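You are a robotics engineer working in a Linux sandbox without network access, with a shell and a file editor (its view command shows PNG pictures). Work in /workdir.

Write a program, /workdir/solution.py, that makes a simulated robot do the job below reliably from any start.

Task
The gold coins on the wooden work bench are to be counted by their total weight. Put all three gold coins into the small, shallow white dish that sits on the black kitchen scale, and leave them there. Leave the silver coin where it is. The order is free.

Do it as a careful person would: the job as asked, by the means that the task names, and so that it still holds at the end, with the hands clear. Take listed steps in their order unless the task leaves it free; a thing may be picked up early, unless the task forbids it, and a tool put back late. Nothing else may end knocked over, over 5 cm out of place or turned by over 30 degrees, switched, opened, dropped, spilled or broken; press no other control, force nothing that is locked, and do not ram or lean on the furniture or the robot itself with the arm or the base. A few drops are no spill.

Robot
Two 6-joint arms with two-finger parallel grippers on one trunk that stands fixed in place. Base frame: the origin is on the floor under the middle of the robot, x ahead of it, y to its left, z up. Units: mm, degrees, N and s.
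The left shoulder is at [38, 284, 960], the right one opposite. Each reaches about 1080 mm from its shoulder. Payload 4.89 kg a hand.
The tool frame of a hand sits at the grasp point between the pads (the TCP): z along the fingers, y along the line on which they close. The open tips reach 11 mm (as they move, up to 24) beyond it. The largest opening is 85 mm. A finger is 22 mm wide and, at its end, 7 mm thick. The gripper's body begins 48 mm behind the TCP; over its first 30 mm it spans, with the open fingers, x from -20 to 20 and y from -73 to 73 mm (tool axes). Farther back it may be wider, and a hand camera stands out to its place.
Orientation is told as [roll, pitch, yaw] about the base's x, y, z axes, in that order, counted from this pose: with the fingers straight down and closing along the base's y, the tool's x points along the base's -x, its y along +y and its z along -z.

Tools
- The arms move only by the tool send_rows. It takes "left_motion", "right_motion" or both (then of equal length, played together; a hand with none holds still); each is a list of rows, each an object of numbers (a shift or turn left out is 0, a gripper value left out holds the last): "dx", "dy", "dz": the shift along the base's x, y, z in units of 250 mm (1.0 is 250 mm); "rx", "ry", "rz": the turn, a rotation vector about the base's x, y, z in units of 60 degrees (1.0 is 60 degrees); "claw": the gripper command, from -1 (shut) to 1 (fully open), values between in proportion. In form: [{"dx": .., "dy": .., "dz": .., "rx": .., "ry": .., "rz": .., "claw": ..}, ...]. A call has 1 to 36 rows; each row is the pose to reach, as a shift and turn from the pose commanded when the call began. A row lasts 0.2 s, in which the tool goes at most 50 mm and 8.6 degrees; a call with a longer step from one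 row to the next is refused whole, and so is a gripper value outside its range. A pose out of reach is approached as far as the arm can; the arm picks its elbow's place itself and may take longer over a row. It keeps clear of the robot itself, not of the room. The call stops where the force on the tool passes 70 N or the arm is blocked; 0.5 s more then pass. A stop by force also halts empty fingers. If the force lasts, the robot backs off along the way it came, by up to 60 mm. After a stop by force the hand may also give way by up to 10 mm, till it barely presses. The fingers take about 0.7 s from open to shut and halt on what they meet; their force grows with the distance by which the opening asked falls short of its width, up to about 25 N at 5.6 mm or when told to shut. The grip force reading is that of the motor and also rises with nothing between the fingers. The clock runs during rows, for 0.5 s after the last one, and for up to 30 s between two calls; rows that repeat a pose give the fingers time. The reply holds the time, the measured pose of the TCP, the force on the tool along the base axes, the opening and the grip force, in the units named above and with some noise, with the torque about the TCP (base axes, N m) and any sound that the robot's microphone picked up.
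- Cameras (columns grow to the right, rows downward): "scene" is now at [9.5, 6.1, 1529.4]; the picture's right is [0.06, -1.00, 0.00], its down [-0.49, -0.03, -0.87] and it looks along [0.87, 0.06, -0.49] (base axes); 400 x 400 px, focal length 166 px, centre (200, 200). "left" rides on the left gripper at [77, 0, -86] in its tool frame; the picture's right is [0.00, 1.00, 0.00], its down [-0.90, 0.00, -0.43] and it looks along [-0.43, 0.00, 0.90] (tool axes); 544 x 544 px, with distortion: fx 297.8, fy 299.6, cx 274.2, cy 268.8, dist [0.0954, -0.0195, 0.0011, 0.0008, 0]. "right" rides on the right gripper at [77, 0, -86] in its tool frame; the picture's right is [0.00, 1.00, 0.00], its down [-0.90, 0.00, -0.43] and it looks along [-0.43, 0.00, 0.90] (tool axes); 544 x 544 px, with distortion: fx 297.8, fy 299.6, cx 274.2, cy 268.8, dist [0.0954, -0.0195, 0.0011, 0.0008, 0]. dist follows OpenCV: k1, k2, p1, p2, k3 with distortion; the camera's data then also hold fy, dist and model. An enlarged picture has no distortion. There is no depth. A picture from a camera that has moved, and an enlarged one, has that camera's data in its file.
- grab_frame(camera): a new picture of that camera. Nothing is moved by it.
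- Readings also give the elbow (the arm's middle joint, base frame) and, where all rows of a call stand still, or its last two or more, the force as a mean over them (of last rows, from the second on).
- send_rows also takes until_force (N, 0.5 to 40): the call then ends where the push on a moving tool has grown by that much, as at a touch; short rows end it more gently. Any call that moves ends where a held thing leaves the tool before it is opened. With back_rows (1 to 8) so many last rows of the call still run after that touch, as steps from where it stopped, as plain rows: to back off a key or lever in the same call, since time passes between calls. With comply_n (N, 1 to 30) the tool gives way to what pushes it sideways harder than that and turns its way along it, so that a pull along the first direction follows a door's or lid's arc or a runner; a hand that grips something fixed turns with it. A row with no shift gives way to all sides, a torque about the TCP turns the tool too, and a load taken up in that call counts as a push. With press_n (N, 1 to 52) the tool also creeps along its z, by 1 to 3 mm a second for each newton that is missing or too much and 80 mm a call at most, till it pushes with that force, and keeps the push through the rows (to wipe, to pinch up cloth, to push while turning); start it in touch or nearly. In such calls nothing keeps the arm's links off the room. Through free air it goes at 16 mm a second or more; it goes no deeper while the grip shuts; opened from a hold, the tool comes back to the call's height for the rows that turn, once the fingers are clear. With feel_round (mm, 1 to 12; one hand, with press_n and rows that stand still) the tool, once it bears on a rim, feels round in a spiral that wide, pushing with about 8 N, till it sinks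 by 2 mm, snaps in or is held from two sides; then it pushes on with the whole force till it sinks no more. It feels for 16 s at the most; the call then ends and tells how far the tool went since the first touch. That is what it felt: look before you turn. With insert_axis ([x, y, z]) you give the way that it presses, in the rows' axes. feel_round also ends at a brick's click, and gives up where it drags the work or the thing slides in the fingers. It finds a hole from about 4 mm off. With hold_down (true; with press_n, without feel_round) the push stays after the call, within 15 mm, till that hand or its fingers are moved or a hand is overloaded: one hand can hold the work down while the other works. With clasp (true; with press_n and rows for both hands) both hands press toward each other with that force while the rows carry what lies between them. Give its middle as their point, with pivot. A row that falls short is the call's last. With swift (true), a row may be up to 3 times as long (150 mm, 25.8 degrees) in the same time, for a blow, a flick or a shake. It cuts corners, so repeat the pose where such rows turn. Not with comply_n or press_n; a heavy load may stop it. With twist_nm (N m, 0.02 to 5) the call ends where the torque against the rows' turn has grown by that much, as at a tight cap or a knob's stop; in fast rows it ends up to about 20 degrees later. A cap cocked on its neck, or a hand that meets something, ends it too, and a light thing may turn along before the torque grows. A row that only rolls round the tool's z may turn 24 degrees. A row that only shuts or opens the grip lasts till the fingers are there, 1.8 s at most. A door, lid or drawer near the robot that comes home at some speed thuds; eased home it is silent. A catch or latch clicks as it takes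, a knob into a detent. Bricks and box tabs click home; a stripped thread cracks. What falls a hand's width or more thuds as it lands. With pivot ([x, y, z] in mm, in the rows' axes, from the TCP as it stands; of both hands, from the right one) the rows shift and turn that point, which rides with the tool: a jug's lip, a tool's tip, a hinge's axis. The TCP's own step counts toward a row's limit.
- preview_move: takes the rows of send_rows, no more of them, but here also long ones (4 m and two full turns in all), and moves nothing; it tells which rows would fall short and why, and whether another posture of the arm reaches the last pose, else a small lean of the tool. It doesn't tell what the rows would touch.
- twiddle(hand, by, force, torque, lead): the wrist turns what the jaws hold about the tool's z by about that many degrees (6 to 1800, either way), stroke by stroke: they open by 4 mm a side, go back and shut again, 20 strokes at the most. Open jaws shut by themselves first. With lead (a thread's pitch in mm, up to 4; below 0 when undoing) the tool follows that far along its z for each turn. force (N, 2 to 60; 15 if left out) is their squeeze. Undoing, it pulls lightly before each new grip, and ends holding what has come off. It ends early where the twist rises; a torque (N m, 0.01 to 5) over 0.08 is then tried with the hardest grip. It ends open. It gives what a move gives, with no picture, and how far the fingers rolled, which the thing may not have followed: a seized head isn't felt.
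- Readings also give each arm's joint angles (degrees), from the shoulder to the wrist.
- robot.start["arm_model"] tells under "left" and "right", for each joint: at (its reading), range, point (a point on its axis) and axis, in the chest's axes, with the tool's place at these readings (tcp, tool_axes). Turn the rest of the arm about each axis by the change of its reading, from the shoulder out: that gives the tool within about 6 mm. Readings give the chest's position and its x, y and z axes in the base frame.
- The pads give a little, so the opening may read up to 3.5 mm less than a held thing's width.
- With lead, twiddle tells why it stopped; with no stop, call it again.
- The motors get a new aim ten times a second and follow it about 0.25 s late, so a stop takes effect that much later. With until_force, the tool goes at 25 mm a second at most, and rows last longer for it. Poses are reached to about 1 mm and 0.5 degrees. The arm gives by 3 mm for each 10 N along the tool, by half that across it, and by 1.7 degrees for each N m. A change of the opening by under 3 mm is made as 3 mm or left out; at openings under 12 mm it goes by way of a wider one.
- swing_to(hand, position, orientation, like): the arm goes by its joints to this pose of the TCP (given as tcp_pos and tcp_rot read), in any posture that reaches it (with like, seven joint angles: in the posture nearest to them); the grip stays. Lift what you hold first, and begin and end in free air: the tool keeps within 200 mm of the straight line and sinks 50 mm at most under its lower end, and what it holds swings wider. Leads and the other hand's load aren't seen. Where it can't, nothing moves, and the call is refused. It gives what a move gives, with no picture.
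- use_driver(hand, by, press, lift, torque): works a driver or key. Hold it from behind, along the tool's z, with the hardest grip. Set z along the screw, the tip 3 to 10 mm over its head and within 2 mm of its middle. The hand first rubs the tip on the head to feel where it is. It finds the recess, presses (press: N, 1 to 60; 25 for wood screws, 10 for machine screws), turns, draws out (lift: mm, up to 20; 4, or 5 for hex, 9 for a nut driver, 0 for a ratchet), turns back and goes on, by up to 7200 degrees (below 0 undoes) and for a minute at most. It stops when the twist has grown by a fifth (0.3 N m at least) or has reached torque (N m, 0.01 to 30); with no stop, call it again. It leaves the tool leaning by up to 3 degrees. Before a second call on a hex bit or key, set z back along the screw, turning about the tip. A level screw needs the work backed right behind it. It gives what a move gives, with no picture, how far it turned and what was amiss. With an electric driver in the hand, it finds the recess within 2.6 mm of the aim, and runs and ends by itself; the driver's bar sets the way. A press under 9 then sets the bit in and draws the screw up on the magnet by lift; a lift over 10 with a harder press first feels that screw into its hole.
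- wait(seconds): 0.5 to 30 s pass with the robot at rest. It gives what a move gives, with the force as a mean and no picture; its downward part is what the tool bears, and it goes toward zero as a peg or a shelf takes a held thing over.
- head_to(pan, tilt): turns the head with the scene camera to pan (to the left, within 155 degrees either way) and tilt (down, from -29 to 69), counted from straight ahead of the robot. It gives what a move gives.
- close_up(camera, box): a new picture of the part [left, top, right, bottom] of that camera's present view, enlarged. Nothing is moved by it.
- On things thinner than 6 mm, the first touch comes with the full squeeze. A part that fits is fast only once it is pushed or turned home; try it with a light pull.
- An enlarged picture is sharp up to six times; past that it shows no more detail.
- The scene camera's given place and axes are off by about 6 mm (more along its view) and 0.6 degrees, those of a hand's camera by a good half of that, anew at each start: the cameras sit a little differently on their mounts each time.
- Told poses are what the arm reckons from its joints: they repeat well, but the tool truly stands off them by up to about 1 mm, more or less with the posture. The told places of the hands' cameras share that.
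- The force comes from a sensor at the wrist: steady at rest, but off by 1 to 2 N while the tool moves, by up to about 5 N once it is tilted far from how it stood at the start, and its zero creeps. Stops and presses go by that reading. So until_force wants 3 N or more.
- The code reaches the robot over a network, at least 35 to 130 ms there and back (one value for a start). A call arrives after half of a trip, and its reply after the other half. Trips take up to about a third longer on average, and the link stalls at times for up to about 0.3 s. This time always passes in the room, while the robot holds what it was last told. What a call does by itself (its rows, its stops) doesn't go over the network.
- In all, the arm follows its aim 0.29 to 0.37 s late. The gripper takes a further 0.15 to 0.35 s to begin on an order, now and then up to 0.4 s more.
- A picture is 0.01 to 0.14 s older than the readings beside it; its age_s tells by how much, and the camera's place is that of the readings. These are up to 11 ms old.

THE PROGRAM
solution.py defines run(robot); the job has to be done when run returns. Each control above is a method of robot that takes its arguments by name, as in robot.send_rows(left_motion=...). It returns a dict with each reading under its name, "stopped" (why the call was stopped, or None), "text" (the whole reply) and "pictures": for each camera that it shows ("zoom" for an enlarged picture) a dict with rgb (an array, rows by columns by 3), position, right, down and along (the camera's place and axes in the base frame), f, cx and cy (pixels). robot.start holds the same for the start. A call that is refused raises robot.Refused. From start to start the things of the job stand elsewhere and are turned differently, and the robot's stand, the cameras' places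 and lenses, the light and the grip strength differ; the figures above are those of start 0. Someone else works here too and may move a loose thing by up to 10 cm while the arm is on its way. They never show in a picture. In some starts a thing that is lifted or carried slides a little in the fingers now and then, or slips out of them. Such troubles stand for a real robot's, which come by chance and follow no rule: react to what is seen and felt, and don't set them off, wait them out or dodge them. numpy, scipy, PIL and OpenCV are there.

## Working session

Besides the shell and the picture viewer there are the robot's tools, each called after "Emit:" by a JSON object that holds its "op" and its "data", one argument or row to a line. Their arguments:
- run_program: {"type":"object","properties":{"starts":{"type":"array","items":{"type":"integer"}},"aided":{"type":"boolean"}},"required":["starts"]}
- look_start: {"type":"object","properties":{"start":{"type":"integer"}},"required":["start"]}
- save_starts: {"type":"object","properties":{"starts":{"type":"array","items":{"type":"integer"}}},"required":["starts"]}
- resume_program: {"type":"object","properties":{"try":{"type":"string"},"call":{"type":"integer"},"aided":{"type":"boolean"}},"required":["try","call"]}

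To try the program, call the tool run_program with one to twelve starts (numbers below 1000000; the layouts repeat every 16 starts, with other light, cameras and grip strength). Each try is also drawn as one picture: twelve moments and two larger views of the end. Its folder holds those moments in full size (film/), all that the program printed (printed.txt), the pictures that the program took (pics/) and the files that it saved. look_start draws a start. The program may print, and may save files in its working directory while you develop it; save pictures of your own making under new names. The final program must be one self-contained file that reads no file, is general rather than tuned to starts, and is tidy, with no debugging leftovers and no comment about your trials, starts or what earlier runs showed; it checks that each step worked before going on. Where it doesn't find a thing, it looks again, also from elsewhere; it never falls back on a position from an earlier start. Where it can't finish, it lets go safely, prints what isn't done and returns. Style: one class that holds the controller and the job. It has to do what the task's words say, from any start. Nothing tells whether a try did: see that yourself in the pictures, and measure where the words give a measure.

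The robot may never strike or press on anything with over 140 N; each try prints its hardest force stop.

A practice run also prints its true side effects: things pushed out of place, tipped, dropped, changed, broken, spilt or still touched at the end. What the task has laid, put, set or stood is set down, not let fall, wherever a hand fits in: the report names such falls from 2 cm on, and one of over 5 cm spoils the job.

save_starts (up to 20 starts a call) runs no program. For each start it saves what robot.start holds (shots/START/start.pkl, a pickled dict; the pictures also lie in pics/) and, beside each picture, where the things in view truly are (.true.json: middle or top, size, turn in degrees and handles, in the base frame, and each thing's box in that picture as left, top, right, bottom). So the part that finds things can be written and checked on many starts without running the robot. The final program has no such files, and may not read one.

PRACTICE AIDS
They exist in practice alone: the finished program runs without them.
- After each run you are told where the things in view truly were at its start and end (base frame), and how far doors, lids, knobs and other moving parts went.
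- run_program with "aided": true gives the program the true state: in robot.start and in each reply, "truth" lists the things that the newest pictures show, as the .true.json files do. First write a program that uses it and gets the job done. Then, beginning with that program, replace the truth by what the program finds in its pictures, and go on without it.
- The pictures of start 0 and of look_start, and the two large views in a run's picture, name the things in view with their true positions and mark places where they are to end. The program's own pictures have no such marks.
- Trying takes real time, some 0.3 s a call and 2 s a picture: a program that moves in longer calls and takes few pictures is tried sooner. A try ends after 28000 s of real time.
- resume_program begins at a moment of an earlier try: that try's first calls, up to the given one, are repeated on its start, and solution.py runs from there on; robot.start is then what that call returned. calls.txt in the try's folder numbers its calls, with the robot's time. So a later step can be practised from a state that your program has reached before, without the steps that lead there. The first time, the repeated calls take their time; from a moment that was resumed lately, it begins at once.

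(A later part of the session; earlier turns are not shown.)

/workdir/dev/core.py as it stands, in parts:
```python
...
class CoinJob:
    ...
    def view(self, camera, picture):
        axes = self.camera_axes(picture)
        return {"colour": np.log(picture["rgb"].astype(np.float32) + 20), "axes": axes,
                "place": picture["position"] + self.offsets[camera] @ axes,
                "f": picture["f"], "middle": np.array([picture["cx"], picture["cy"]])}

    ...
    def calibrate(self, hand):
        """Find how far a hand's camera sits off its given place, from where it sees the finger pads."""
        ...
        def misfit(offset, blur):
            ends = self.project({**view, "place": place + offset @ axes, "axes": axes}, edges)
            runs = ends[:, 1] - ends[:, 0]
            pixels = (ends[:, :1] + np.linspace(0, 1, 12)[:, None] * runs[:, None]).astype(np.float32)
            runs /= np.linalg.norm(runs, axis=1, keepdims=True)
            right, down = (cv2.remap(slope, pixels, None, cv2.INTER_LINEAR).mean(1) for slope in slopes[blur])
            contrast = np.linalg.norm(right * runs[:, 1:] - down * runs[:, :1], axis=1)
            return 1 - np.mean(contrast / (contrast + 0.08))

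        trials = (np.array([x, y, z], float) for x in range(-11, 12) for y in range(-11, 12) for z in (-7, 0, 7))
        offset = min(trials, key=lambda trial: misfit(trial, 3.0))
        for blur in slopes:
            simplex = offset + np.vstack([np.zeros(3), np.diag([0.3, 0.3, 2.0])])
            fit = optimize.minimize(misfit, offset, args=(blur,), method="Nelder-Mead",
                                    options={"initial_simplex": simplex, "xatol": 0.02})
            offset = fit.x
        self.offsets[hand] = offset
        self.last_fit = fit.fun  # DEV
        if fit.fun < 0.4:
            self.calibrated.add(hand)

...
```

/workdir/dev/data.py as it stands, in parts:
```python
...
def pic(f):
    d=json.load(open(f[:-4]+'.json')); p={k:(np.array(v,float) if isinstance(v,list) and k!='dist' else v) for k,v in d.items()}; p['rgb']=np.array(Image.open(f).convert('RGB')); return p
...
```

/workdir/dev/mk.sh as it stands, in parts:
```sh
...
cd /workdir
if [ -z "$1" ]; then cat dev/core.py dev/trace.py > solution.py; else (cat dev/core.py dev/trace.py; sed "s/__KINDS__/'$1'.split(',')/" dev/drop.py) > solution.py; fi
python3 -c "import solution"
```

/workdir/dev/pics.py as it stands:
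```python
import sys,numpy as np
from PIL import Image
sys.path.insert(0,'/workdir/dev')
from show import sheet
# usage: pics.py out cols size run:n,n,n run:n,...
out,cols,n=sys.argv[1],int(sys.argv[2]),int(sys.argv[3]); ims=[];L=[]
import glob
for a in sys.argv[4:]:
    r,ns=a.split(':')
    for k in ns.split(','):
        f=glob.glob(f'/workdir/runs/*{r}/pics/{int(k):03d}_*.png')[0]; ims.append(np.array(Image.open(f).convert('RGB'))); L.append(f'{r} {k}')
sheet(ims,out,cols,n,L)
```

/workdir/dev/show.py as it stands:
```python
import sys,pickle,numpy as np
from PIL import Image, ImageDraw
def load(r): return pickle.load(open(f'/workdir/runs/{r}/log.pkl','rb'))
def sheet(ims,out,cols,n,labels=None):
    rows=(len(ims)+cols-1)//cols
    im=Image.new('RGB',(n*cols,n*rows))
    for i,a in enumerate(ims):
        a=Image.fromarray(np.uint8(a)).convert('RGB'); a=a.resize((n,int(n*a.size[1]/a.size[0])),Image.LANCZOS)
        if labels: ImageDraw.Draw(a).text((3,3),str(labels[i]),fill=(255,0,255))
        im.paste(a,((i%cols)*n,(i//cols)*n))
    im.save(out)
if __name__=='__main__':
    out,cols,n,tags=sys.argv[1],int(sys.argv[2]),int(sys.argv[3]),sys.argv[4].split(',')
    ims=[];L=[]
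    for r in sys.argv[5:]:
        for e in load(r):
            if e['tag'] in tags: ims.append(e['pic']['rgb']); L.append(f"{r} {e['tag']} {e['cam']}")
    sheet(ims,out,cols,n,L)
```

Emit:
{"op": "run_program", "data": {
  "starts": [106,111,114,117,104,132],
  "aided": true
}}

```text
start 106: the program ran to its end; ended at 532 s after 275 calls; force stops 0; side effects: none; picture: runs/021_start106/film.png
truly, at the start (base frame, mm): coin middle [751.0, -210.0, 801.0], turned -78.0 degrees; cake dish top [920.0, 38.0, 822.0], turned -90.0 degrees; coin middle [850.0, 221.0, 801.0], turned -113.0 degrees; coin middle [896.0, -262.0, 801.0], turned -165.0 degrees; coin middle [840.0, 308.0, 801.0], turned -90.0 degrees
truly, at the end (base frame, mm): coin middle [919.0, 36.0, 827.0], turned -78.0 degrees; cake dish top [920.0, 38.0, 822.0], turned -90.0 degrees; coin middle [920.0, 39.0, 825.0], turned 22.0 degrees; coin middle [919.0, 38.0, 823.0], turned -131.0 degrees
truly, parts that move: kitchen scale tare button slides from 0 (shut) to 2 (open) mm: -0 at the start, -0 to -0 on the way, -0 at the end; tea spoon drawer slides from 0 (shut) to 328 (open) mm: 0 at the start, 0 to 0 on the way, 0 at the end; cup sealer power switch turns from -10 (shut) to 10 (open) degrees: -10 at the start, -10 to -10 on the way, -10 at the end; cake press lever turns from 0 (shut) to 44 (open) degrees: -0 at the start, -0 to -0 on the way, -0 at the end; pastry tool drawer slides from 0 (shut) to 328 (open) mm: 0 at the start, 0 to 0 on the way, 0 at the end; noodle press crank turns from 0 (shut) to 360 (open) degrees: 0 at the start, 0 to 0 on the way, 0 at the end; clip drawer slides from 0 (shut) to 328 (open) mm: 0 at the start, 0 to 0 on the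 way, 0 at the end; cup sealer lever turns from 0 (shut) to 44 (open) degrees: -0 at the start, -0 to -0 on the way, -0 at the end
[38 s] DROP lean at [-37, 87] z832
[45 s]   lies [-37, 88] z812 tilt67 r105 e3 seen [-112, -336, -12] w1
[68 s] DROP lean at [-17, -89] z832
[74 s]   lies [-20, -88] z812 tilt75 r96 e3 seen [17, -211, -12] w1
[99 s] Set a gold coin down in the dish.
[156 s] Tipped over a coin that leant on the scale.
[185 s] DROP lean at [-2, 87] z832
[215 s]   lies [-1, 89] z812 tilt116 r91 e4 seen [4, -4, -12] w2
[252 s] Tipped over a coin that leant on the scale.
[257 s]   lies [-4, 108] z801 tilt0 r110 e23 seen [0, 0, -1] w2
[284 s] DROP lean at [42, 86] z872
[290 s]   lies [43, 108] z801 tilt180 r111 e23 seen [1, 1, -1] w2
[307 s] Slid a coin into the open.
[335 s] Set a gold coin down in the dish.
[418 s] Tipped over a coin that leant on the scale.
[447 s] DROP lean at [49, -87] z832
[454 s]   lies [49, -89] z811 tilt118 r95 e4 seen [11, 0, -11] w5
[489 s] Tipped over a coin that leant on the scale.
[494 s]   lies [47, -109] z801 tilt0 r113 e24 seen [3, 1, -1] w4
[527 s] Set a gold coin down in the dish.
[532 s] Done: all three gold coins are in the dish.

start 111: the program ran to its end; ended at 658 s after 296 calls; force stops 0; side effects: none; picture: runs/021_start111/film.png
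truly, at the start (base frame, mm): coin middle [753.0, -80.0, 801.0], turned 15.0 degrees; cake dish top [870.0, 41.0, 822.0], turned -90.0 degrees; coin middle [779.0, 188.0, 801.0], turned -175.0 degrees; coin middle [869.0, -114.0, 801.0], turned -174.0 degrees; coin middle [790.0, 311.0, 801.0], turned -90.0 degrees; stiff noodle dough bar middle [950.0, 410.0, 821.0], turned -86.0 degrees
truly, at the end (base frame, mm): coin middle [870.0, 39.0, 825.0], turned 28.0 degrees; cake dish top [870.0, 41.0, 822.0], turned -90.0 degrees; coin middle [868.0, 42.0, 823.0], turned -176.0 degrees
truly, parts that move: kitchen scale tare button slides from 0 (shut) to 2 (open) mm: -0 at the start, -0 to -0 on the way, -0 at the end; tea spoon drawer slides from 0 (shut) to 328 (open) mm: 0 at the start, 0 to 0 on the way, 0 at the end; cup sealer power switch turns from -10 (shut) to 10 (open) degrees: -10 at the start, -10 to -10 on the way, -10 at the end; cake press lever turns from 0 (shut) to 44 (open) degrees: -0 at the start, -0 to -0 on the way, -0 at the end; clip drawer slides from 0 (shut) to 328 (open) mm: 0 at the start, 0 to 0 on the way, 0 at the end; cup sealer lever turns from 0 (shut) to 44 (open) degrees: -0 at the start, -0 to -0 on the way, -0 at the end; sesame mill drawer slides from 0 (shut) to 74 (open) mm: 0 at the start, 0 to 0 on the way, 0 at the end; pastry tool drawer slides from 0 (shut) to 328 (open) mm: 0 at the start, 0 to 0 on the way, 0 at the end
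[44 s] Setback: the pinch missed the coin
[67 s] DROP lean at [57, -88] z831
[106 s] Slid a coin into the open.
[136 s] DROP lean at [37, -88] z831
[143 s]   lies [37, -87] z812 tilt114 r90 e2 seen [-108, 235, -13] w1
[172 s] Set a gold coin down in the dish.
[265 s] Tipped over a coin that leant on the scale.
[295 s] DROP lean at [39, -87] z832
[348 s]   lies [40, -86] z812 tilt69 r90 e1 seen [8, 4, -13] w2
[358 s] Setback: there is no room to reach the coin
[409 s]   lies [40, -86] z812 tilt69 r90 e1 seen [8, 2, -13] w2
[447 s] Tipped over a coin that leant on the scale.
[477 s] DROP lean at [-31, -88] z831
[530 s]   lies [-30, -87] z812 tilt112 r102 e2 seen [6, 5, -13] w2
[567 s] Tipped over a coin that leant on the scale.
[572 s]   lies [-30, -107] z801 tilt0 r119 e22 seen [1, -1, -2] w3
[604 s] Set a gold coin down in the dish.
[658 s] Done: all three gold coins are in the dish.

start 114: the program ran to its end; ended at 346 s after 201 calls; force stops 0; side effects: none; picture: runs/021_start114/film.png
truly, at the start (base frame, mm): coin middle [745.0, -63.0, 801.0], turned 90.0 degrees; cake dish top [870.0, 149.0, 822.0], turned -90.0 degrees; coin middle [739.0, 386.0, 801.0], turned -33.0 degrees; coin middle [869.0, -95.0, 801.0], turned 131.0 degrees
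truly, at the end (base frame, mm): coin middle [869.0, 149.0, 825.0], turned -172.0 degrees; cake dish top [870.0, 149.0, 822.0], turned -90.0 degrees; coin middle [870.0, 150.0, 827.0], turned 49.0 degrees
truly, parts that move: kitchen scale tare button slides from 0 (shut) to 2 (open) mm: -0 at the start, -0 to -0 on the way, -0 at the end; tea spoon drawer slides from 0 (shut) to 328 (open) mm: 0 at the start, 0 to 0 on the way, 0 at the end; cake press lever turns from 0 (shut) to 44 (open) degrees: -0 at the start, -0 to -0 on the way, -0 at the end; pastry tool drawer slides from 0 (shut) to 328 (open) mm: 0 at the start, 0 to 0 on the way, 0 at the end; cup sealer power switch turns from -10 (shut) to 10 (open) degrees: -10 at the start, -10 to -10 on the way, -10 at the end; cup sealer lever turns from 0 (shut) to 44 (open) degrees: -0 at the start, -0 to -0 on the way, -0 at the end; sesame mill drawer slides from 0 (shut) to 74 (open) mm: 0 at the start, 0 to 0 on the way, 0 at the end; clip drawer slides from 0 (shut) to 328 (open) mm: 0 at the start, 0 to 0 on the way, 0 at the end
[41 s] DROP lean at [-33, -88] z830
[47 s]   lies [-27, -108] z801 tilt180 r118 e23 seen [0, 0, -2] w0
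[73 s] DROP lean at [-15, -87] z830
[80 s]   lies [-13, -103] z801 tilt0 r109 e18 seen [0, 1, -2] w0
[105 s] Set a gold coin down in the dish.
[137 s] DROP lean at [32, -87] z831
[143 s]   lies [31, -101] z801 tilt180 r103 e16 seen [-1, 1, -2] w1
[168 s] Setback: stopped in row 4 (right hand): the held thing left the tool; the commanded pose is now the measured one
[209 s] Slid a coin into the open.
[245 s] Set a gold coin down in the dish.
[267 s] DROP lean at [-11, 88] z831
[288 s]   lies [-11, 90] z812 tilt67 r94 e5 seen [7, 0, -13] w3
[313 s] Tipped over a coin that leant on the scale.
[317 s]   lies [-13, 109] z801 tilt180 r112 e24 seen [0, 0, -2] w2
[342 s] Set a gold coin down in the dish.
[346 s] Done: all three gold coins are in the dish.

start 117: the program ran to its end; ended at 490 s after 263 calls; force stops 0; side effects: none; picture: runs/021_start117/film.png
truly, at the start (base frame, mm): coin middle [731.0, -49.0, 801.0], turned 149.0 degrees; cake dish top [920.0, 7.0, 822.0], turned -90.0 degrees; coin middle [754.0, 133.0, 801.0], turned -126.0 degrees; coin middle [860.0, -223.0, 801.0], turned -100.0 degrees; coin middle [840.0, 277.0, 801.0], turned -90.0 degrees; kitchen scale tare button middle [814.0, -48.0, 819.0], slid to -0.0 (shut 0.0, open 2.0); kitchen scale middle [900.0, 7.0, 809.0], turned -90.0 degrees; sauce dish middle [920.0, 7.0, 830.0], turned -90.0 degrees
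truly, at the end (base frame, mm): coin middle [919.0, 6.0, 827.0], turned 171.0 degrees; cake dish top [920.0, 7.0, 822.0], turned -90.0 degrees; coin middle [919.0, 7.0, 823.0], turned -146.0 degrees
truly, parts that move: kitchen scale tare button slides from 0 (shut) to 2 (open) mm: -0 at the start, -0 to -0 on the way, -0 at the end; tea spoon drawer slides from 0 (shut) to 328 (open) mm: 0 at the start, 0 to 0 on the way, 0 at the end; cup sealer power switch turns from -10 (shut) to 10 (open) degrees: -10 at the start, -10 to -10 on the way, -10 at the end; cake press lever turns from 0 (shut) to 44 (open) degrees: -0 at the start, -0 to -0 on the way, -0 at the end; cup sealer lever turns from 0 (shut) to 44 (open) degrees: -0 at the start, -0 to -0 on the way, -0 at the end; clip drawer slides from 0 (shut) to 328 (open) mm: 0 at the start, 0 to 0 on the way, 0 at the end; sesame mill drawer slides from 0 (shut) to 74 (open) mm: 0 at the start, 0 to 0 on the way, 0 at the end; pastry tool drawer slides from 0 (shut) to 328 (open) mm: 0 at the start, 0 to 0 on the way, 0 at the end
[41 s] DROP lean at [-33, -87] z832
[47 s]   lies [-34, -106] z801 tilt180 r119 e21 seen [0, 0, -1] w0
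[73 s] DROP lean at [11, -87] z832
[79 s]   lies [10, -93] z801 tilt0 r94 e8 seen [-1, -3, -1] w0
[112 s] Tipped over a coin that leant on the scale.
[117 s]   lies [10, -93] z801 tilt0 r94 e8 seen [-1, -3, -1] w0
[147 s] Set a gold coin down in the dish.
[170 s] DROP lean at [-23, -87] z832
[176 s]   lies [-25, -103] z801 tilt180 r113 e18 seen [-1, -1, -1] w1
[218 s] Slid a coin into the open.
[223 s]   lies [-45, -126] z801 tilt180 r142 e41 seen [-1, 1, -1] w1
[252 s] DROP lean at [-14, -89] z833
[258 s]   lies [-14, -112] z801 tilt0 r117 e27 seen [0, 0, -1] w1
[286 s] Set a gold coin down in the dish.
[324 s] Slid a coin into the open.
[354 s] DROP lean at [48, -88] z832
[360 s]   lies [48, -91] z801 tilt180 r96 e6 seen [-1, -3, -1] w2
[396 s] Tipped over a coin that leant on the scale.
[400 s]   lies [48, -91] z801 tilt180 r96 e6 seen [-1, -3, -1] w2
[445 s] Slid a coin into the open.
[450 s]   lies [48, -123] z801 tilt180 r127 e38 seen [-1, -1, -1] w2
[486 s] Set a gold coin down in the dish.
[490 s] Done: all three gold coins are in the dish.

start 104: the program ran to its end; ended at 430 s after 269 calls; force stops 0; side effects: none; picture: runs/021_start104/film.png
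truly, at the start (base frame, mm): coin middle [680.0, -232.0, 801.0], turned 164.0 degrees; cake dish top [870.0, 17.0, 822.0], turned -90.0 degrees; coin middle [714.0, 136.0, 801.0], turned -113.0 degrees; coin middle [847.0, -326.0, 801.0], turned 124.0 degrees
truly, at the end (base frame, mm): coin middle [680.0, -232.0, 801.0], turned 164.0 degrees; cake dish top [870.0, 17.0, 822.0], turned -90.0 degrees; coin middle [783.0, 145.0, 801.0], turned -112.0 degrees; coin middle [847.0, -326.0, 801.0], turned 124.0 degrees
truly, parts that move: tea spoon drawer slides from 0 (shut) to 328 (open) mm: 0 at the start, 0 to 0 on the way, 0 at the end; cup sealer power switch turns from -10 (shut) to 10 (open) degrees: -10 at the start, -10 to -10 on the way, -10 at the end; cup sealer lever turns from 0 (shut) to 44 (open) degrees: -0 at the start, -0 to -0 on the way, -0 at the end; cake press lever turns from 0 (shut) to 44 (open) degrees: -0 at the start, -0 to -0 on the way, -0 at the end; sesame mill drawer slides from 0 (shut) to 74 (open) mm: 0 at the start, 0 to 0 on the way, 0 at the end; kitchen scale tare button slides from 0 (shut) to 2 (open) mm: -0 at the start, -0 to -0 on the way, -0 at the end; pastry tool drawer slides from 0 (shut) to 328 (open) mm: 0 at the start, 0 to 0 on the way, 0 at the end; clip drawer slides from 0 (shut) to 328 (open) mm: 0 at the start, 0 to 0 on the way, 0 at the end
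[32 s] Setback: the fingers met something above the coin
[51 s] Setback: the fingers met something above the coin
[65 s] Setback: the fingers met something above the coin
[80 s] Setback: the fingers met something above the coin
[95 s] Setback: the fingers met something above the coin
[110 s] Setback: the fingers met something above the coin
[130 s] Slid a coin into the open.
[145 s] Setback: the fingers met something above the coin
[160 s] Setback: the fingers met something above the coin
[181 s] Slid a coin into the open.
[204 s] Setback: the fingers met something above the coin
[220 s] Setback: the fingers met something above the coin
[243 s] Slid a coin into the open.
[258 s] Setback: the fingers met something above the coin
[273 s] Setback: the fingers met something above the coin
[294 s] Slid a coin into the open.
[309 s] Setback: the fingers met something above the coin
[324 s] Setback: the fingers met something above the coin
[344 s] Slid a coin into the open.
[359 s] Setback: the fingers met something above the coin
[374 s] Setback: the fingers met something above the coin
[395 s] Slid a coin into the open.
[410 s] Setback: the fingers met something above the coin
[426 s] Setback: the fingers met something above the coin
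[430 s] Not done: 3 gold coins were last seen outside the dish, and the scale has shown the weight of 0.

start 132: the program ran to its end; ended at 373 s after 215 calls; force stops 0; side effects: none; picture: runs/021_start132/film.png
truly, at the start (base frame, mm): coin middle [613.0, -113.0, 801.0], turned 10.0 degrees; cake dish top [752.0, 50.0, 822.0], turned -90.0 degrees; coin middle [736.0, 271.0, 801.0], turned -165.0 degrees; coin middle [786.0, -209.0, 801.0], turned 67.0 degrees; coin middle [672.0, 320.0, 801.0], turned -90.0 degrees; takeaway cup middle [930.0, -340.0, 848.0], turned -90.0 degrees; takeaway cup middle [930.0, -440.0, 848.0], turned -90.0 degrees; kitchen scale tare button middle [646.0, -5.0, 819.0], slid to -0.0 (shut 0.0, open 2.0); kitchen scale middle [732.0, 50.0, 809.0], turned -90.0 degrees; sauce dish middle [752.0, 50.0, 830.0], turned -90.0 degrees; takeaway cup middle [1020.0, -390.0, 848.0], turned -90.0 degrees; clip drawer middle [796.0, -428.0, 667.0], slid to 0.0 (shut 0.0, open 328.0); stiff noodle dough bar middle [900.0, 360.0, 821.0], turned -86.0 degrees
truly, at the end (base frame, mm): cake dish top [752.0, 50.0, 822.0], turned -90.0 degrees; coin middle [752.0, 50.0, 823.0], turned 166.0 degrees; coin middle [672.0, 320.0, 801.0], turned -90.0 degrees
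truly, parts that move: kitchen scale tare button slides from 0 (shut) to 2 (open) mm: -0 at the start, -0 to -0 on the way, -0 at the end; clip drawer slides from 0 (shut) to 328 (open) mm: 0 at the start, 0 to 0 on the way, 0 at the end; tea spoon drawer slides from 0 (shut) to 328 (open) mm: 0 at the start, 0 to 0 on the way, 0 at the end; cup sealer power switch turns from -10 (shut) to 10 (open) degrees: -10 at the start, -10 to -10 on the way, -10 at the end; cake press lever turns from 0 (shut) to 44 (open) degrees: -0 at the start, -0 to -0 on the way, -0 at the end; pastry tool drawer slides from 0 (shut) to 328 (open) mm: 0 at the start, 0 to 0 on the way, 0 at the end; noodle press crank turns from 0 (shut) to 360 (open) degrees: 0 at the start, 0 to 0 on the way, 0 at the end; cup sealer lever turns from 0 (shut) to 44 (open) degrees: -0 at the start, -0 to -0 on the way, -0 at the end
[38 s] DROP lean at [-23, -86] z830
[44 s]   lies [-23, -89] z811 tilt64 r100 e4 seen [81, -166, -12] w1
[68 s] DROP lean at [59, 88] z831
[102 s] Slid a coin into the open.
[134 s] Set a gold coin down in the dish.
[156 s] DROP lean at [24, -87] z831
[188 s] DROP lean at [-9, -87] z831
[194 s]   lies [-25, -90] z812 tilt66 r102 e5 seen [29, -12, -13] w2
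[218 s] Set a gold coin down in the dish.
[309 s] Tipped over a coin that leant on the scale.
[339 s] DROP lean at [-48, -88] z830
[344 s]   lies [-48, -102] z801 tilt0 r124 e17 seen [4, 2, -2] w4
[369 s] Set a gold coin down in the dish.
[373 s] Done: all three gold coins are in the dish.
```

```bash
cd /workdir && head -22 runs/021_start104/notes.txt | cut -c1-170; echo; head -12 runs/018_start104/notes.txt | cut -c1-170; echo; for r in runs/01[238]_* runs/021_*; do echo $r $(grep -m1 survey $r/notes.txt | awk '{print $4}') $(grep -m1 "r42.0 s60" $r/notes.txt | cut -d' ' -f5-) "|" $(grep -m1 calib $r/notes.txt) "|" $(grep touch $r/notes.txt | head -1 | sed 's/.* at \[//' | awk '{print $3}'); done; python3 dev/pics.py /tmp/a.png 4 400 021_start104:12,13 018_start104:12,13
```

```text
6 ring r42.0 s100 [0.96 0.94 1.01] [864.1   8.1 842. ]
6 ring r42.0 s15 [0.96 0.94 1.01] [864.1   8.1 842. ]
calib left [ 1.3  3.2 -6. ] 0.57
16 ring r42.0 s60 [0.81 0.89 0.95] [867.   14.2 848.3]
21 ring r42.0 s100 [0.96 0.93 1.02] [870.4  17.4 837.3]
21 ring r42.0 s15 [0.96 0.93 1.02] [870.4  17.4 837.3]
21 survey bench 795.3 dish [870.4  17.4] gold [[850.0, -329.0, 795.0], [682.0, -233.0, 795.0], [714.0, 138.0, 795.0]] w 0
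calib left [  0.4   2.  -11. ] 0.21
25 ring r12.4 s20 [0.9  0.94 1.02] [715.  137.8 797.3]
32 touch left aim [715.7 138.6 795.3  45.   60. ] at [715.6 138.6 800.   45.2  60. ] stopped in row 4 
32 SAY Setback: the fingers met something above the coin
36 ring r42.0 s100 [0.96 0.93 1.02] [870.3  17.3 837.3]
36 ring r42.0 s15 [0.96 0.93 1.02] [870.3  17.2 837.3]
36 survey bench 795.3 dish [870.3  17.3] gold [[850.0, -329.0, 795.0], [680.0, -233.0, 795.0], [714.0, 138.0, 795.0]] w 0
calib right [-3.8 -2.  -6.3] 0.25
44 ring r12.4 s20 [0.93 0.93 1.01] [ 680.9 -231.9  797.3]
51 touch right aim [ 681.6 -232.6  795.3  315.    60. ] at [ 681.5 -232.8  799.6  314.7   60.2] stopped in row 5 
51 SAY Setback: the fingers met something above the coin
55 ring r42.0 s100 [0.96 0.93 1.02] [870.3  17.4 837.3]
55 ring r42.0 s15 [0.96 0.93 1.02] [870.3  17.4 837.3]
55 survey bench 795.3 dish [870.3  17.4] gold [[850.0, -329.0, 795.0], [680.0, -233.0, 795.0], [714.0, 138.0, 795.0]] w 0
59 ring r12.4 s20 [0.89 0.93 1.02] [ 847.7 -326.1  797.3]

6 ring r42.0 s100 [0.96 0.93 1.01] [864.4   8.2 842. ]
6 ring r42.0 s15 [0.97 0.93 1.01] [864.3   8.2 842. ]
calib left [  0.4   2.  -10.8] 0.23
16 ring r42.0 s60 [0.84 0.93 0.97] [866.6  15.  849.7]
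21 ring r42.0 s100 [0.95 0.96 1.02] [868.7  17.3 842. ]
21 ring r42.0 s15 [0.96 0.94 1.02] [868.7  17.3 842. ]
21 survey bench 800.0 dish [868.7  17.3] gold [[680.0, -233.0, 800.0], [848.0, -329.0, 800.0], [714.0, 138.0, 800.0]] w 0
25 ring r12.4 s20 [0.89 0.96 1.01] [712.8 136.1 802. ]
32 touch left aim [713.5 136.8 800.   45.   60. ] at [713.3 136.6 799.7  45.1  59.8] stopped in row 10
32 ring r12.4 s8 [0.86 1.   0.99] [713.5 135.5 802. ]
32 ring r42.0 s110 [0.97 0.96 1.01] [868.4  16.8 842. ]
34 grip 0.0 -> 24.9 at [713.2 136.5 800.1  45.1  59.9]

runs/012_start32 799.3 [0.86 0.9 0.98] [806.2 0.2 846.5] | calib right [-1.3 1.5 2.3] 0.33 | 799.7
runs/012_start33 801.1 [0.82 0.86 0.96] [916.2 -71.3 852.2] | calib left [0.5 0.1 2.3] 0.25 | 799.9
runs/012_start34 800.7 [0.87 0.93 0.91] [862.2 149.5 863.4] | calib right [ 1.1 -0.6 -1.5] 0.28 | 800.
runs/012_start35 800.2 [0.78 0.88 1.02] [ 869.8 -140.6 838.6] | calib left [-1.3 -1.9 -7.1] 0.23 | 800.5
runs/013_start36 798.6 [0.81 0.82 0.99] [750.2 49.6 842.8] | calib right [ 2.2 -0.5 -2.6] 0.23 | 799.2
runs/013_start37 800.3 [0.86 0.94 0.98] [918.9 6.8 845.5] | calib right [-3.1 -1. 4.7] 0.27 | 799.6
runs/013_start38 799.9 [0.77 0.9 0.9 ] [864.4 -23.6 865. ] | calib right [-1.1 -1.9 -5.9] 0.25 | 799.9
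runs/013_start39 799.2 [0.82 0.9 0.95] [915. -97.5 852.7] | calib right [-3. 0.1 2. ] 0.25 | 799.8
runs/013_start40 800.5 [0.85 0.93 1.02] [870.8 17.4 839.1] | calib left [ 2.3 -2.8 -0.4] 0.25 | 799.5
runs/013_start41 798.9 [0.83 0.88 0.94] [794.9 47.8 853.3] | calib left [ 1. -0.4 0.4] 0.23 | 799.8
runs/018_start104 800.0 [0.84 0.93 0.97] [866.6 15. 849.7] | calib left [ 0.4 2. -10.8] 0.23 | 799.7
runs/018_start106 800.2 [0.85 0.93 0.9 ] [912.9 34.5 865.5] | calib left [-2.1 -0.1 -3.2] 0.23 | 800.6
runs/018_start111 799.5 [0.75 0.93 0.97] [867.3 41.9 847.7] | calib right [ 1.3 2.1 -5.2] 0.23 | 799.8
runs/018_start114 798.9 [0.81 0.9 0.94] [863.2 150.1 854.9] | calib right [-5.8 2.2 -5.6] 0.31 | 799.7
runs/018_start117 800.2 [0.82 0.94 0.97] [916.4 7.7 849. ] | calib right [-0.2 -2.8 -0.8] 0.25 | 800.
runs/018_start132 799.0 [0.81 0.82 1.08] [755.4 47.1 826. ] | calib right [-1.8 2.3 2.3] 0.25 | 799.2
runs/021_start104 795.3 [0.81 0.89 0.95] [867. 14.2 848.3] | calib left [ 1.3 3.2 -6. ] 0.57 | 800.
runs/021_start106 800.0 [0.85 0.92 0.91] [913.8 34.7 863.1] | calib left [-2.1 -0.1 -3.2] 0.21 | 800.6
runs/021_start111 799.2 [0.75 0.93 0.97] [867.2 41.8 847.9] | calib right [ 1.3 2.1 -5.2] 0.23 | 799.5
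runs/021_start114 798.6 [0.81 0.86 0.94] [863.7 149.6 853.7] | calib right [-5.7 2.2 -5.8] 0.27 | 799.9
runs/021_start117 800.1 [0.83 0.93 0.97] [916.5 7.6 848.3] | calib right [-0.2 -2.8 -0.8] 0.25 | 800.1
runs/021_start132 799.0 [0.81 0.83 1.07] [755.2 47.3 827.5] | calib right [-1.7 2.3 2.4] 0.26 | 799.2
```

View /tmp/a.png

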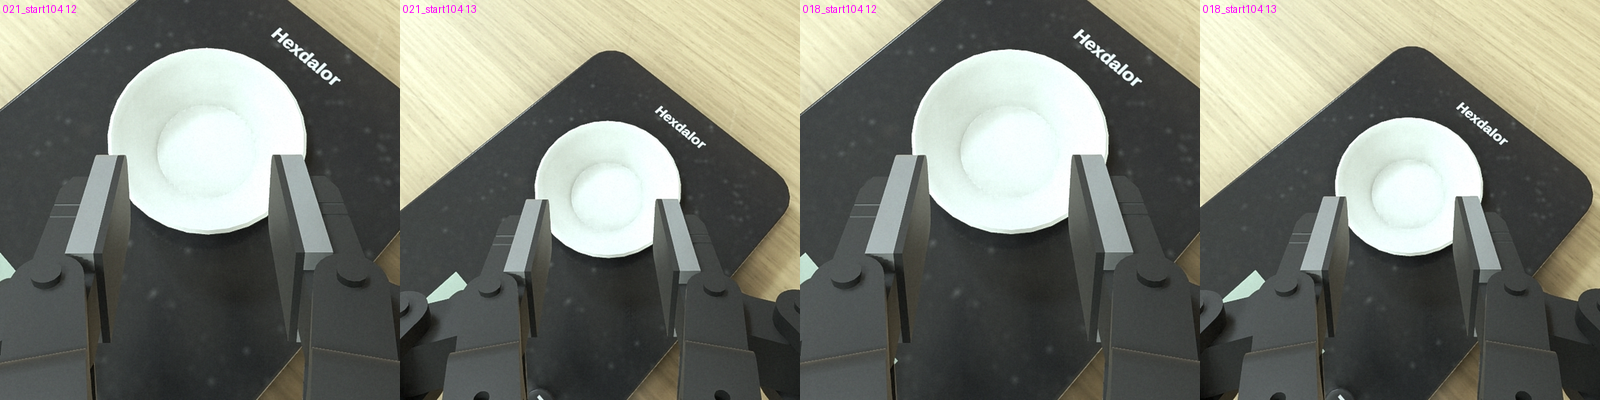

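```bash
cd /workdir && python3 - <<'E'
s=open('dev/core.py').read()
def rep(a,b):
    global s
    assert s.count(a)==1,(s.count(a),a)
    s=s.replace(a,b)
def between(a,b,new):
    global s
    i=s.index(a); k=s.index(b,i); s=s[:i]+new+s[k:]
between('        trials = (np.array([x, y, z], float)','        self.last_fit','''        def refined(depth):
            trials = (np.array([x, y, depth]) for x, y in itertools.product(np.arange(-12, 12.1, 0.8), repeat=2))
            offset = min(trials, key=lambda trial: misfit(trial, 3.0))
            for blur in slopes:
                simplex = offset + np.vstack([np.zeros(3), np.diag([0.3, 0.3, 2.0])])
                result = optimize.minimize(misfit, offset, args=(blur,), method="Nelder-Mead",
                                           options={"initial_simplex": simplex, "xatol": 0.02})
                offset = result.x
            return result

        fit = min(map(refined, range(-16, 17, 4)), key=lambda result: result.fun)
        self.offsets[hand] = fit.x
''')
open('dev/core.py','w').write(s)
E
cat > dev/t_cal.py <<'E'
from data import *
import time, core_v2
for r in sorted(sum([glob.glob('/workdir/runs/'+a) for a in sys.argv[1:]],[])):
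    n=int(r.split('start')[1]); out=[]
    for f in sorted(glob.glob(r+'/pics/*_zoom.json')):
        d=json.load(open(f))
        if d['position'][2]>1400 or not 700<d['f']<880: continue
        p=pic(f[:-5]+'.png'); res=[]
        for cls in (core_v2.CoinJob,CoinJob):
            class R: start=pickle.load(open(f'/workdir/shots/{n%16}/start.pkl','rb'))
            j=cls(R); j.state={**j.state,'left_finger_gap':34.4}; j.picture=lambda *a: j.view('left',p)
            t=time.process_time(); j.calibrate('left'); res.append(f"{j.offsets['left'].round(1)} {j.last_fit:.2f}")
        print(r[-12:],f[-13:-10],int(d['f']),*res,f'{time.process_time()-t:.1f}s',sep=' | ')
E
cd dev && python3 t_cal.py '01[2378]_*' '021*' | sed 's/  */ /g'
```

```text
/012_start32 | 012 | 789 | [-2.2 1.5 1.5] 0.34 | [-2.2 1.5 1.5] 0.34 | 0.6s
/012_start32 | 049 | 789 | [ 0.6 0.1 -6.9] 0.26 | [ 0.6 0.1 -6.9] 0.26 | 0.6s
/012_start33 | 012 | 782 | [ 0.2 -0.1 0.7] 0.27 | [ 0.2 -0.1 0.7] 0.27 | 0.6s
/012_start33 | 022 | 782 | [ 0.2 -0.5 -0.7] 0.28 | [ 0.2 -0.5 -0.6] 0.28 | 0.5s
/012_start34 | 012 | 789 | [ 1.4 -0.8 -2.2] 0.29 | [ 1.4 -0.8 -2.2] 0.29 | 0.6s
/012_start34 | 060 | 782 | [ 0.2 -2.9 -10.4] 0.20 | [ 0.2 -2.9 -10.3] 0.20 | 0.6s
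/012_start35 | 012 | 789 | [-1.8 -2.1 -9.7] 0.22 | [-1.8 -2.1 -9.7] 0.22 | 0.6s
/012_start35 | 046 | 789 | [-2.2 -0.1 -1.2] 0.26 | [-2.2 -0.1 -1.2] 0.26 | 0.6s
/013_start36 | 012 | 789 | [ 2.2 -0.4 -2.5] 0.24 | [ 2.2 -0.4 -2.5] 0.24 | 0.6s
/013_start36 | 043 | 782 | [ 0. -0.1 -4.3] 0.30 | [ 0. -0.1 -4.3] 0.30 | 0.6s
/013_start37 | 012 | 782 | [-3.4 -1.2 3.5] 0.30 | [-3.4 -1.2 3.5] 0.30 | 0.6s
/013_start37 | 071 | 782 | [-3.9 1.5 6. ] 0.22 | [-4. 1.5 6. ] 0.22 | 0.5s
/013_start38 | 012 | 789 | [-0.7 -1.9 -7.4] 0.28 | [-0.7 -1.9 -7.4] 0.28 | 0.6s
/013_start38 | 043 | 789 | [ 0.5 -2.1 -5.6] 0.24 | [ 0.5 -2.1 -5.7] 0.24 | 0.6s
/013_start39 | 012 | 789 | [-3.7 -0.2 -0.1] 0.31 | [-3.7 -0.2 -0.1] 0.31 | 0.5s
/013_start39 | 043 | 782 | [ 0.8 -0.7 -3.2] 0.31 | [ 0.8 -0.7 -3.2] 0.31 | 0.5s
/013_start40 | 012 | 782 | [ 2. -1.2 -0.9] 0.30 | [ 2. -1.2 -0.9] 0.30 | 0.5s
/013_start40 | 071 | 789 | [-1.2 -1.7 -8. ] 0.28 | [-1.2 -1.7 -8. ] 0.28 | 0.5s
/013_start41 | 012 | 789 | [ 0.5 -1.3 -1.1] 0.30 | [ 0.5 -1.3 -1.1] 0.30 | 0.6s
/013_start41 | 098 | 789 | [-1.5 1.9 -0.7] 0.26 | [-1.5 1.9 -0.9] 0.26 | 0.5s
018_start104 | 012 | 782 | [ 0.2 3.2 -10.1] 0.23 | [ 0.2 3.2 -10.1] 0.23 | 0.6s
018_start104 | 134 | 789 | [-3.9 -1.3 -8.1] 0.29 | [-3.9 -1.3 -8.1] 0.29 | 0.6s
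018_start106 | 012 | 789 | [-1.9 0. -4.2] 0.29 | [-1.9 0. -4.1] 0.29 | 0.6s
018_start106 | 043 | 782 | [ 2.1 -1.3 -9.5] 0.24 | [ 2.1 -1.3 -9.5] 0.24 | 0.6s
018_start111 | 012 | 789 | [ 1.1 2. -7. ] 0.26 | [ 1.1 2. -7. ] 0.26 | 0.6s
018_start111 | 191 | 782 | [-0.2 -2.9 -0.5] 0.27 | [-0.2 -2.9 -0.5] 0.27 | 0.6s
018_start114 | 012 | 789 | [-5.5 1.2 -8. ] 0.33 | [-5.4 1.2 -8. ] 0.33 | 0.6s
018_start114 | 085 | 782 | [ 3.5 -0.6 0.8] 0.20 | [ 3.5 -0.6 0.8] 0.20 | 0.6s
018_start117 | 012 | 789 | [-0.7 -3.5 -1.4] 0.24 | [-0.8 -3.5 -1.3] 0.24 | 0.6s
018_start117 | 060 | 782 | [-3.9 -2.6 -9.5] 0.23 | [-3.9 -2.6 -9.5] 0.23 | 0.6s
018_start132 | 012 | 782 | [-1. 2.7 2.6] 0.27 | [-1. 2.7 2.6] 0.27 | 0.6s
018_start132 | 067 | 782 | [-2.8 1.3 5.1] 0.26 | [-2.8 1.3 5.1] 0.26 | 0.6s
021_start104 | 012 | 782 | [ 0.2 3.3 -9.9] 0.26 | [ 0.2 3. -10.6] 0.24 | 0.6s
021_start104 | 020 | 820 | [ 0.2 3.1 -10.4] 0.21 | [ 0.2 3.1 -10.4] 0.21 | 0.6s
021_start104 | 035 | 789 | [-3.9 -1.2 -7.2] 0.26 | [-3.9 -1.2 -7.2] 0.26 | 0.6s
021_start106 | 012 | 789 | [-1.9 0. -4.2] 0.27 | [-1.9 0. -4.1] 0.27 | 0.6s
021_start106 | 043 | 782 | [ 2.1 -1.3 -9.5] 0.24 | [ 2.1 -1.3 -9.5] 0.24 | 0.6s
021_start111 | 012 | 789 | [ 1.1 2. -7. ] 0.26 | [ 1.1 2. -7. ] 0.26 | 0.6s
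021_start111 | 105 | 782 | [-0.2 -3.3 -2.1] 0.30 | [-0.2 -3.3 -2.1] 0.30 | 0.6s
021_start114 | 012 | 789 | [-5.4 1.1 -8.4] 0.31 | [-5.4 1.1 -8.4] 0.31 | 0.6s
021_start114 | 153 | 782 | [ 3.5 -0.8 -0.1] 0.23 | [ 3.5 -0.8 -0.1] 0.23 | 0.6s
021_start117 | 012 | 789 | [-0.8 -3.5 -1.3] 0.24 | [-0.8 -3.5 -1.3] 0.24 | 0.6s
021_start117 | 088 | 782 | [-3.8 -2.5 -9.2] 0.22 | [-3.9 -2.6 -9.3] 0.22 | 0.6s
021_start132 | 012 | 782 | [-0.9 2.7 2.6] 0.28 | [-0.9 2.7 2.6] 0.28 | 0.6s
021_start132 | 043 | 782 | [-2.8 1.2 5. ] 0.25 | [-2.8 1.2 5. ] 0.25 | 0.6s
```

```bash
cd /workdir/dev && cat > /tmp/t.py <<'E'
import sys; sys.path.insert(0,'/workdir/dev')
from data import *
import core_v2
p=pic('/workdir/runs/021_start104/pics/012_zoom.png')
class R: start=pickle.load(open('/workdir/shots/104/start.pkl','rb'))
for gap in (33.6,33.9,34.1,34.2,34.3,34.4,34.5,34.6,34.8,35.2):
    res=[]
    for cls in (core_v2.CoinJob,CoinJob):
        j=cls(R); j.state={**j.state,'left_finger_gap':gap}; j.picture=lambda *a: j.view('left',p)
        j.calibrate('left'); res.append(f"{j.offsets['left'].round(1)} {j.last_fit:.2f}")
    print(gap,*res,sep=' | ')
E
python3 /tmp/t.py
```

```text
33.6 | [ 0.4  2.3 -9.2] 0.25 | [ 0.4  2.3 -9.2] 0.25
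33.9 | [ 0.4  2.3 -9.8] 0.24 | [ 0.4  2.3 -9.8] 0.24
34.1 | [  0.3   1.9 -10.9] 0.26 | [  0.4   2.2 -10.2] 0.25
34.2 | [  0.4   1.9 -11.1] 0.25 | [  0.4   2.2 -10.5] 0.25
34.3 | [ 1.3  3.2 -6. ] 0.57 | [  0.3   1.8 -11.3] 0.25
34.4 | [ 1.3  2.6 -6. ] 0.49 | [  0.4   1.8 -11.5] 0.25
34.5 | [ 1.3  3.  -6.6] 0.56 | [  0.4   1.8 -11.7] 0.25
34.6 | [ 1.4  2.6 -6.3] 0.49 | [  0.4   1.7 -11.9] 0.25
34.8 | [ 1.2  2.4 -7.2] 0.47 | [  0.4   1.7 -12.3] 0.26
35.2 | [2.6 3.1 0.9] 0.47 | [  0.4   1.5 -13.2] 0.30
```

```bash
cd /workdir && grep -v "r42.0 s1[05]" runs/021_start111/notes.txt | cut -c1-160 | sed -n 1,200p | awk 'NR<34 || NR>70' | head -75
```

```text
calib right [ 1.3  2.1 -5.2] 0.23
16 ring r42.0 s60 [0.75 0.93 0.97] [867.2  41.8 847.9]
21 survey bench 799.2 dish [869.5  40.8] gold [[754.0, -82.0, 799.0], [872.0, -116.0, 799.0], [778.0, 189.0, 799.0]] w 0
34 ring r12.4 s20 [0.86 0.83 1.02] [ 868.9 -114.3  801.2]
41 touch right aim [ 869.3 -113.4  799.2   65.    60. ] at [ 869.  -113.9  799.5   64.9   59.6] stopped in row 9 
41 ring r12.4 s8 [0.73 0.85 1.03] [ 869.1 -114.6  801.2]
41 ring r42.0 s110 [0.97 0.94 1.02] [869.1  40.6 841.2]
42 grip 0.0 -> 0.0 at [ 869.1 -114.   799.8   65.6   59.9]
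44 SAY Setback: the pinch missed the coin
48 survey bench 799.2 dish [869.4  40.7] gold [[754.0, -82.0, 799.0], [778.0, 189.0, 799.0]] w 0
53 ring r12.4 s20 [0.87 0.94 1.02] [752.6 -80.9 801.2]
60 touch right aim [753.1 -79.9 799.2  65.   60. ] at [753.2 -80.  799.7  65.1  60.1] stopped in row 10
60 ring r12.4 s8 [0.81 0.89 0.99] [753.3 -80.2 801.2]
60 ring r42.0 s110 [0.97 0.94 1.02] [869.1  40.6 841.2]
62 grip 0.0 -> 24.4 at [753.2 -80.1 800.   65.1  60.1]
67 SAY DROP lean at [57, -88] z831
68 grip 34.0 -> 34.0 at [906.6 -47.6 831.3  65.1  50. ]
73 survey bench 799.2 dish [869.4  40.7] gold [[907.0, -62.0, 799.0], [778.0, 187.0, 799.0]] w 0
78 ring r12.4 s20 [0.76 0.94 0.99] [906.5 -60.3 801.2]
102 touch right aim [904.5 -63.8 801.2 325.   30. ] at [905.  -63.9 802.2 325.2  30.1] stopped in row 19
106 SAY Slid a coin into the open.
111 survey bench 799.2 dish [869.5  40.7] gold [[892.0, -90.0, 799.0], [778.0, 189.0, 799.0]] w 0
124 ring r12.4 s20 [0.85 0.92 1.02] [890.9 -88.3 801.2]
131 touch right aim [891.4 -87.3 799.2  65.   60. ] at [891.4 -87.4 799.5  65.   59.8] stopped in row 10
131 ring r12.4 s8 [0.75 0.83 1.  ] [891.4 -87.7 801.2]
131 ring r42.0 s110 [0.97 0.94 1.02] [869.1  40.6 841.2]
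133 grip 0.0 -> 24.4 at [891.4 -87.6 799.9  65.1  59.8]
136 SAY DROP lean at [37, -88] z831
138 grip 34.0 -> 34.0 at [886.4 -48.2 831.5  65.1  50.2]
143 survey bench 799.2 dish [869.5  40.7] gold [[778.0, 187.0, 799.0]] w 1
143 SAY   lies [37, -87] z812 tilt114 r90 e2 seen [-108, 235, -13] w1
calib left [-0.1 -2.6 -0.7] 0.26
152 ring r12.4 s20 [0.93 0.88 1.  ] [778.4 188.5 801.2]
477 SAY DROP lean at [-31, -88] z831
479 grip 34.0 -> 34.5 at [818.1 -47.6 831.1  90.1  49.9]
530 survey bench 799.2 dish [869.5  40.7] gold [[825.0, -43.0, 799.0]] w 2
530 SAY   lies [-30, -87] z812 tilt112 r102 e2 seen [6, 5, -13] w2
540 ring r12.4 s20 [0.87 0.54 0.97] [818.5 -43.  801.2]
540 ring r12.4 s20 [0.87 0.5  0.96] [818.7 -42.9 801.2]
563 touch right aim [818.1 -27.9 817.2 360.   15. ] at [817.7 -28.4 818.1 360.2  15.2] stopped in row 18
567 SAY Tipped over a coin that leant on the scale.
572 survey bench 799.2 dish [869.4  40.7] gold [[820.0, -68.0, 799.0]] w 3
572 SAY   lies [-30, -107] z801 tilt0 r119 e22 seen [1, -1, -2] w3
584 ring r12.4 s20 [0.86 0.99 0.99] [818.9 -66.3 801.2]
591 touch right aim [818.9 -65.3 799.2  90.   60. ] at [818.9 -65.2 799.5  89.9  60.1] stopped in row 9 
591 ring r12.4 s8 [0.85 0.92 0.99] [819.3 -66.6 801.2]
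591 ring r42.0 s110 [0.96 0.94 1.02] [869.1  40.6 841.2]
593 grip 0.0 -> 24.8 at [818.8 -65.3 799.9  89.9  60.1]
598 ring r42.0 s25 [0.57 0.79 1.  ] [869.7  40.6 841.2]
602 grip 29.5 -> 29.7 at [869.8  41.2 828.5  90.5  50.1]
604 SAY Set a gold coin down in the dish.
658 survey bench 799.2 dish [869.5  40.7] gold [] w 4
658 SAY Done: all three gold coins are in the dish.
```

View /workdir/runs/021_start111/film.png

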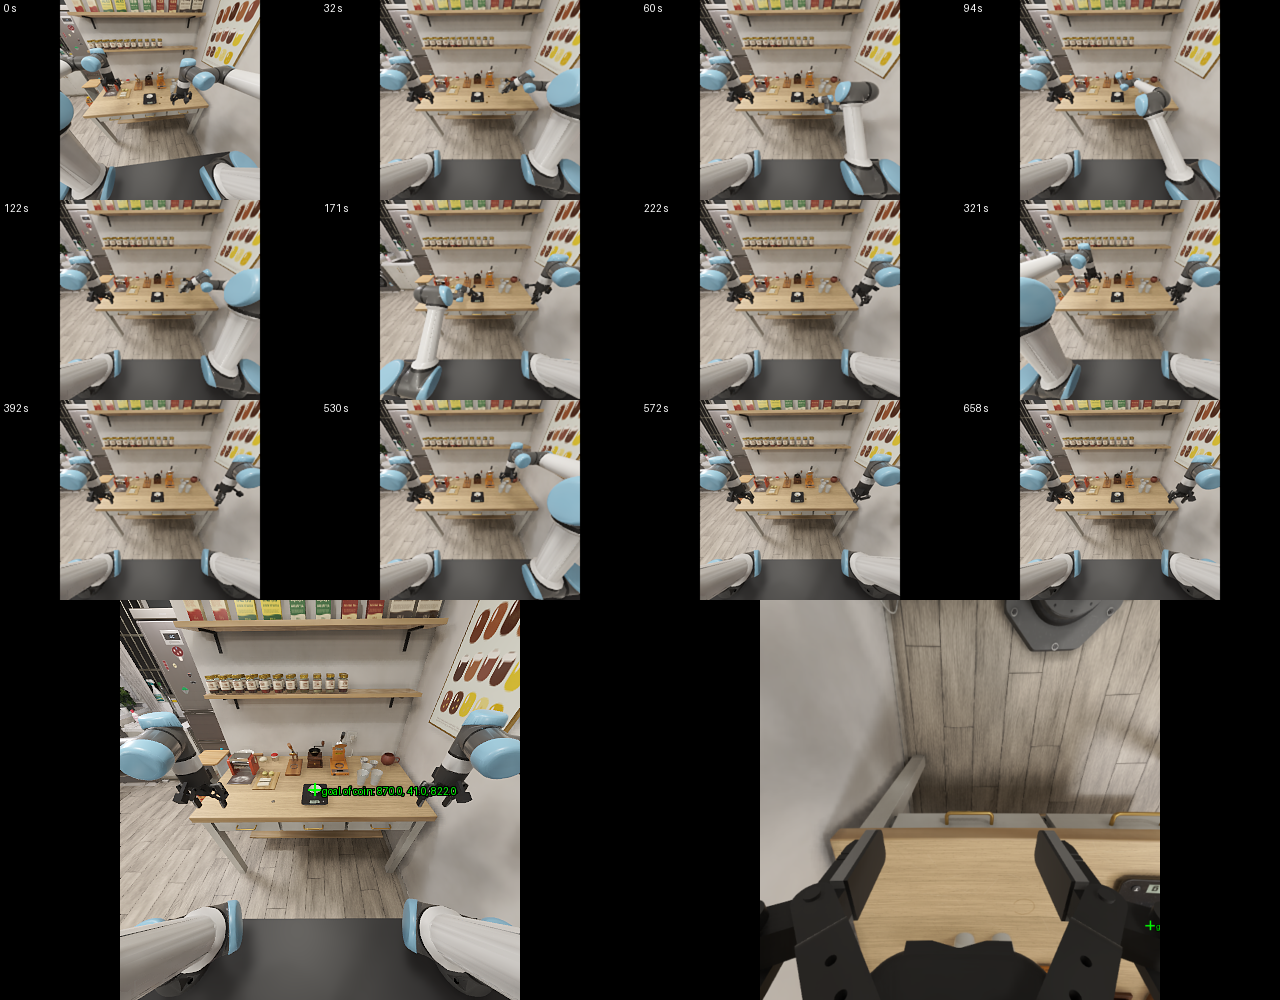

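```bash
cd /workdir && sed -n 15,32p runs/021_start111/calls.txt | tr '\n' ';'; ls runs/021_start111/pics | grep png | head -22 | tr '\n' ' '; cat > solution.py <<'E'
def run(robot):
    print(robot.start["text"][:420])
    r = robot.grab_frame(camera="right")
    T = r["truth"]; T = T["things"] if isinstance(T, dict) else T
    print([(t["name"], t.get("centre"), t.get("tilt")) for t in T if t["name"] == "coin"])
    r = robot.send_rows(right_motion=[{"claw": -1}] * 3)
    print(r["text"][:900])
    for cam in ("right", "scene"):
        r = robot.grab_frame(camera=cam)
        T = r["truth"]; T = T["things"] if isinstance(T, dict) else T
        print([(t["name"], t.get("centre"), t.get("tilt")) for t in T if t["name"] == "coin"])
E
```

```text
15 21.0 s close_up;16 26.8 s send_rows;17 31.9 s send_rows;18 34.0 s send_rows;19 34.0 s close_up;20 34.1 s close_up;21 35.8 s send_rows;22 38.6 s send_rows;23 40.9 s send_rows;24 41.0 s close_up;25 41.1 s close_up;26 42.4 s send_rows;27 43.6 s send_rows;28 47.9 s send_rows;29 48.0 s close_up;30 48.1 s close_up;31 48.1 s close_up;32 53.1 s send_rows;000_left.png 000_right.png 000_scene.png 005_scene.png 006_zoom.png 007_zoom.png 008_zoom.png 012_zoom.png 013_zoom.png 016_zoom.png 017_zoom.png 018_zoom.png 024_zoom.png 025_zoom.png 030_zoom.png 031_zoom.png 036_zoom.png 037_zoom.png 038_zoom.png 041_zoom.png 042_zoom.png 047_zoom.png 
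```

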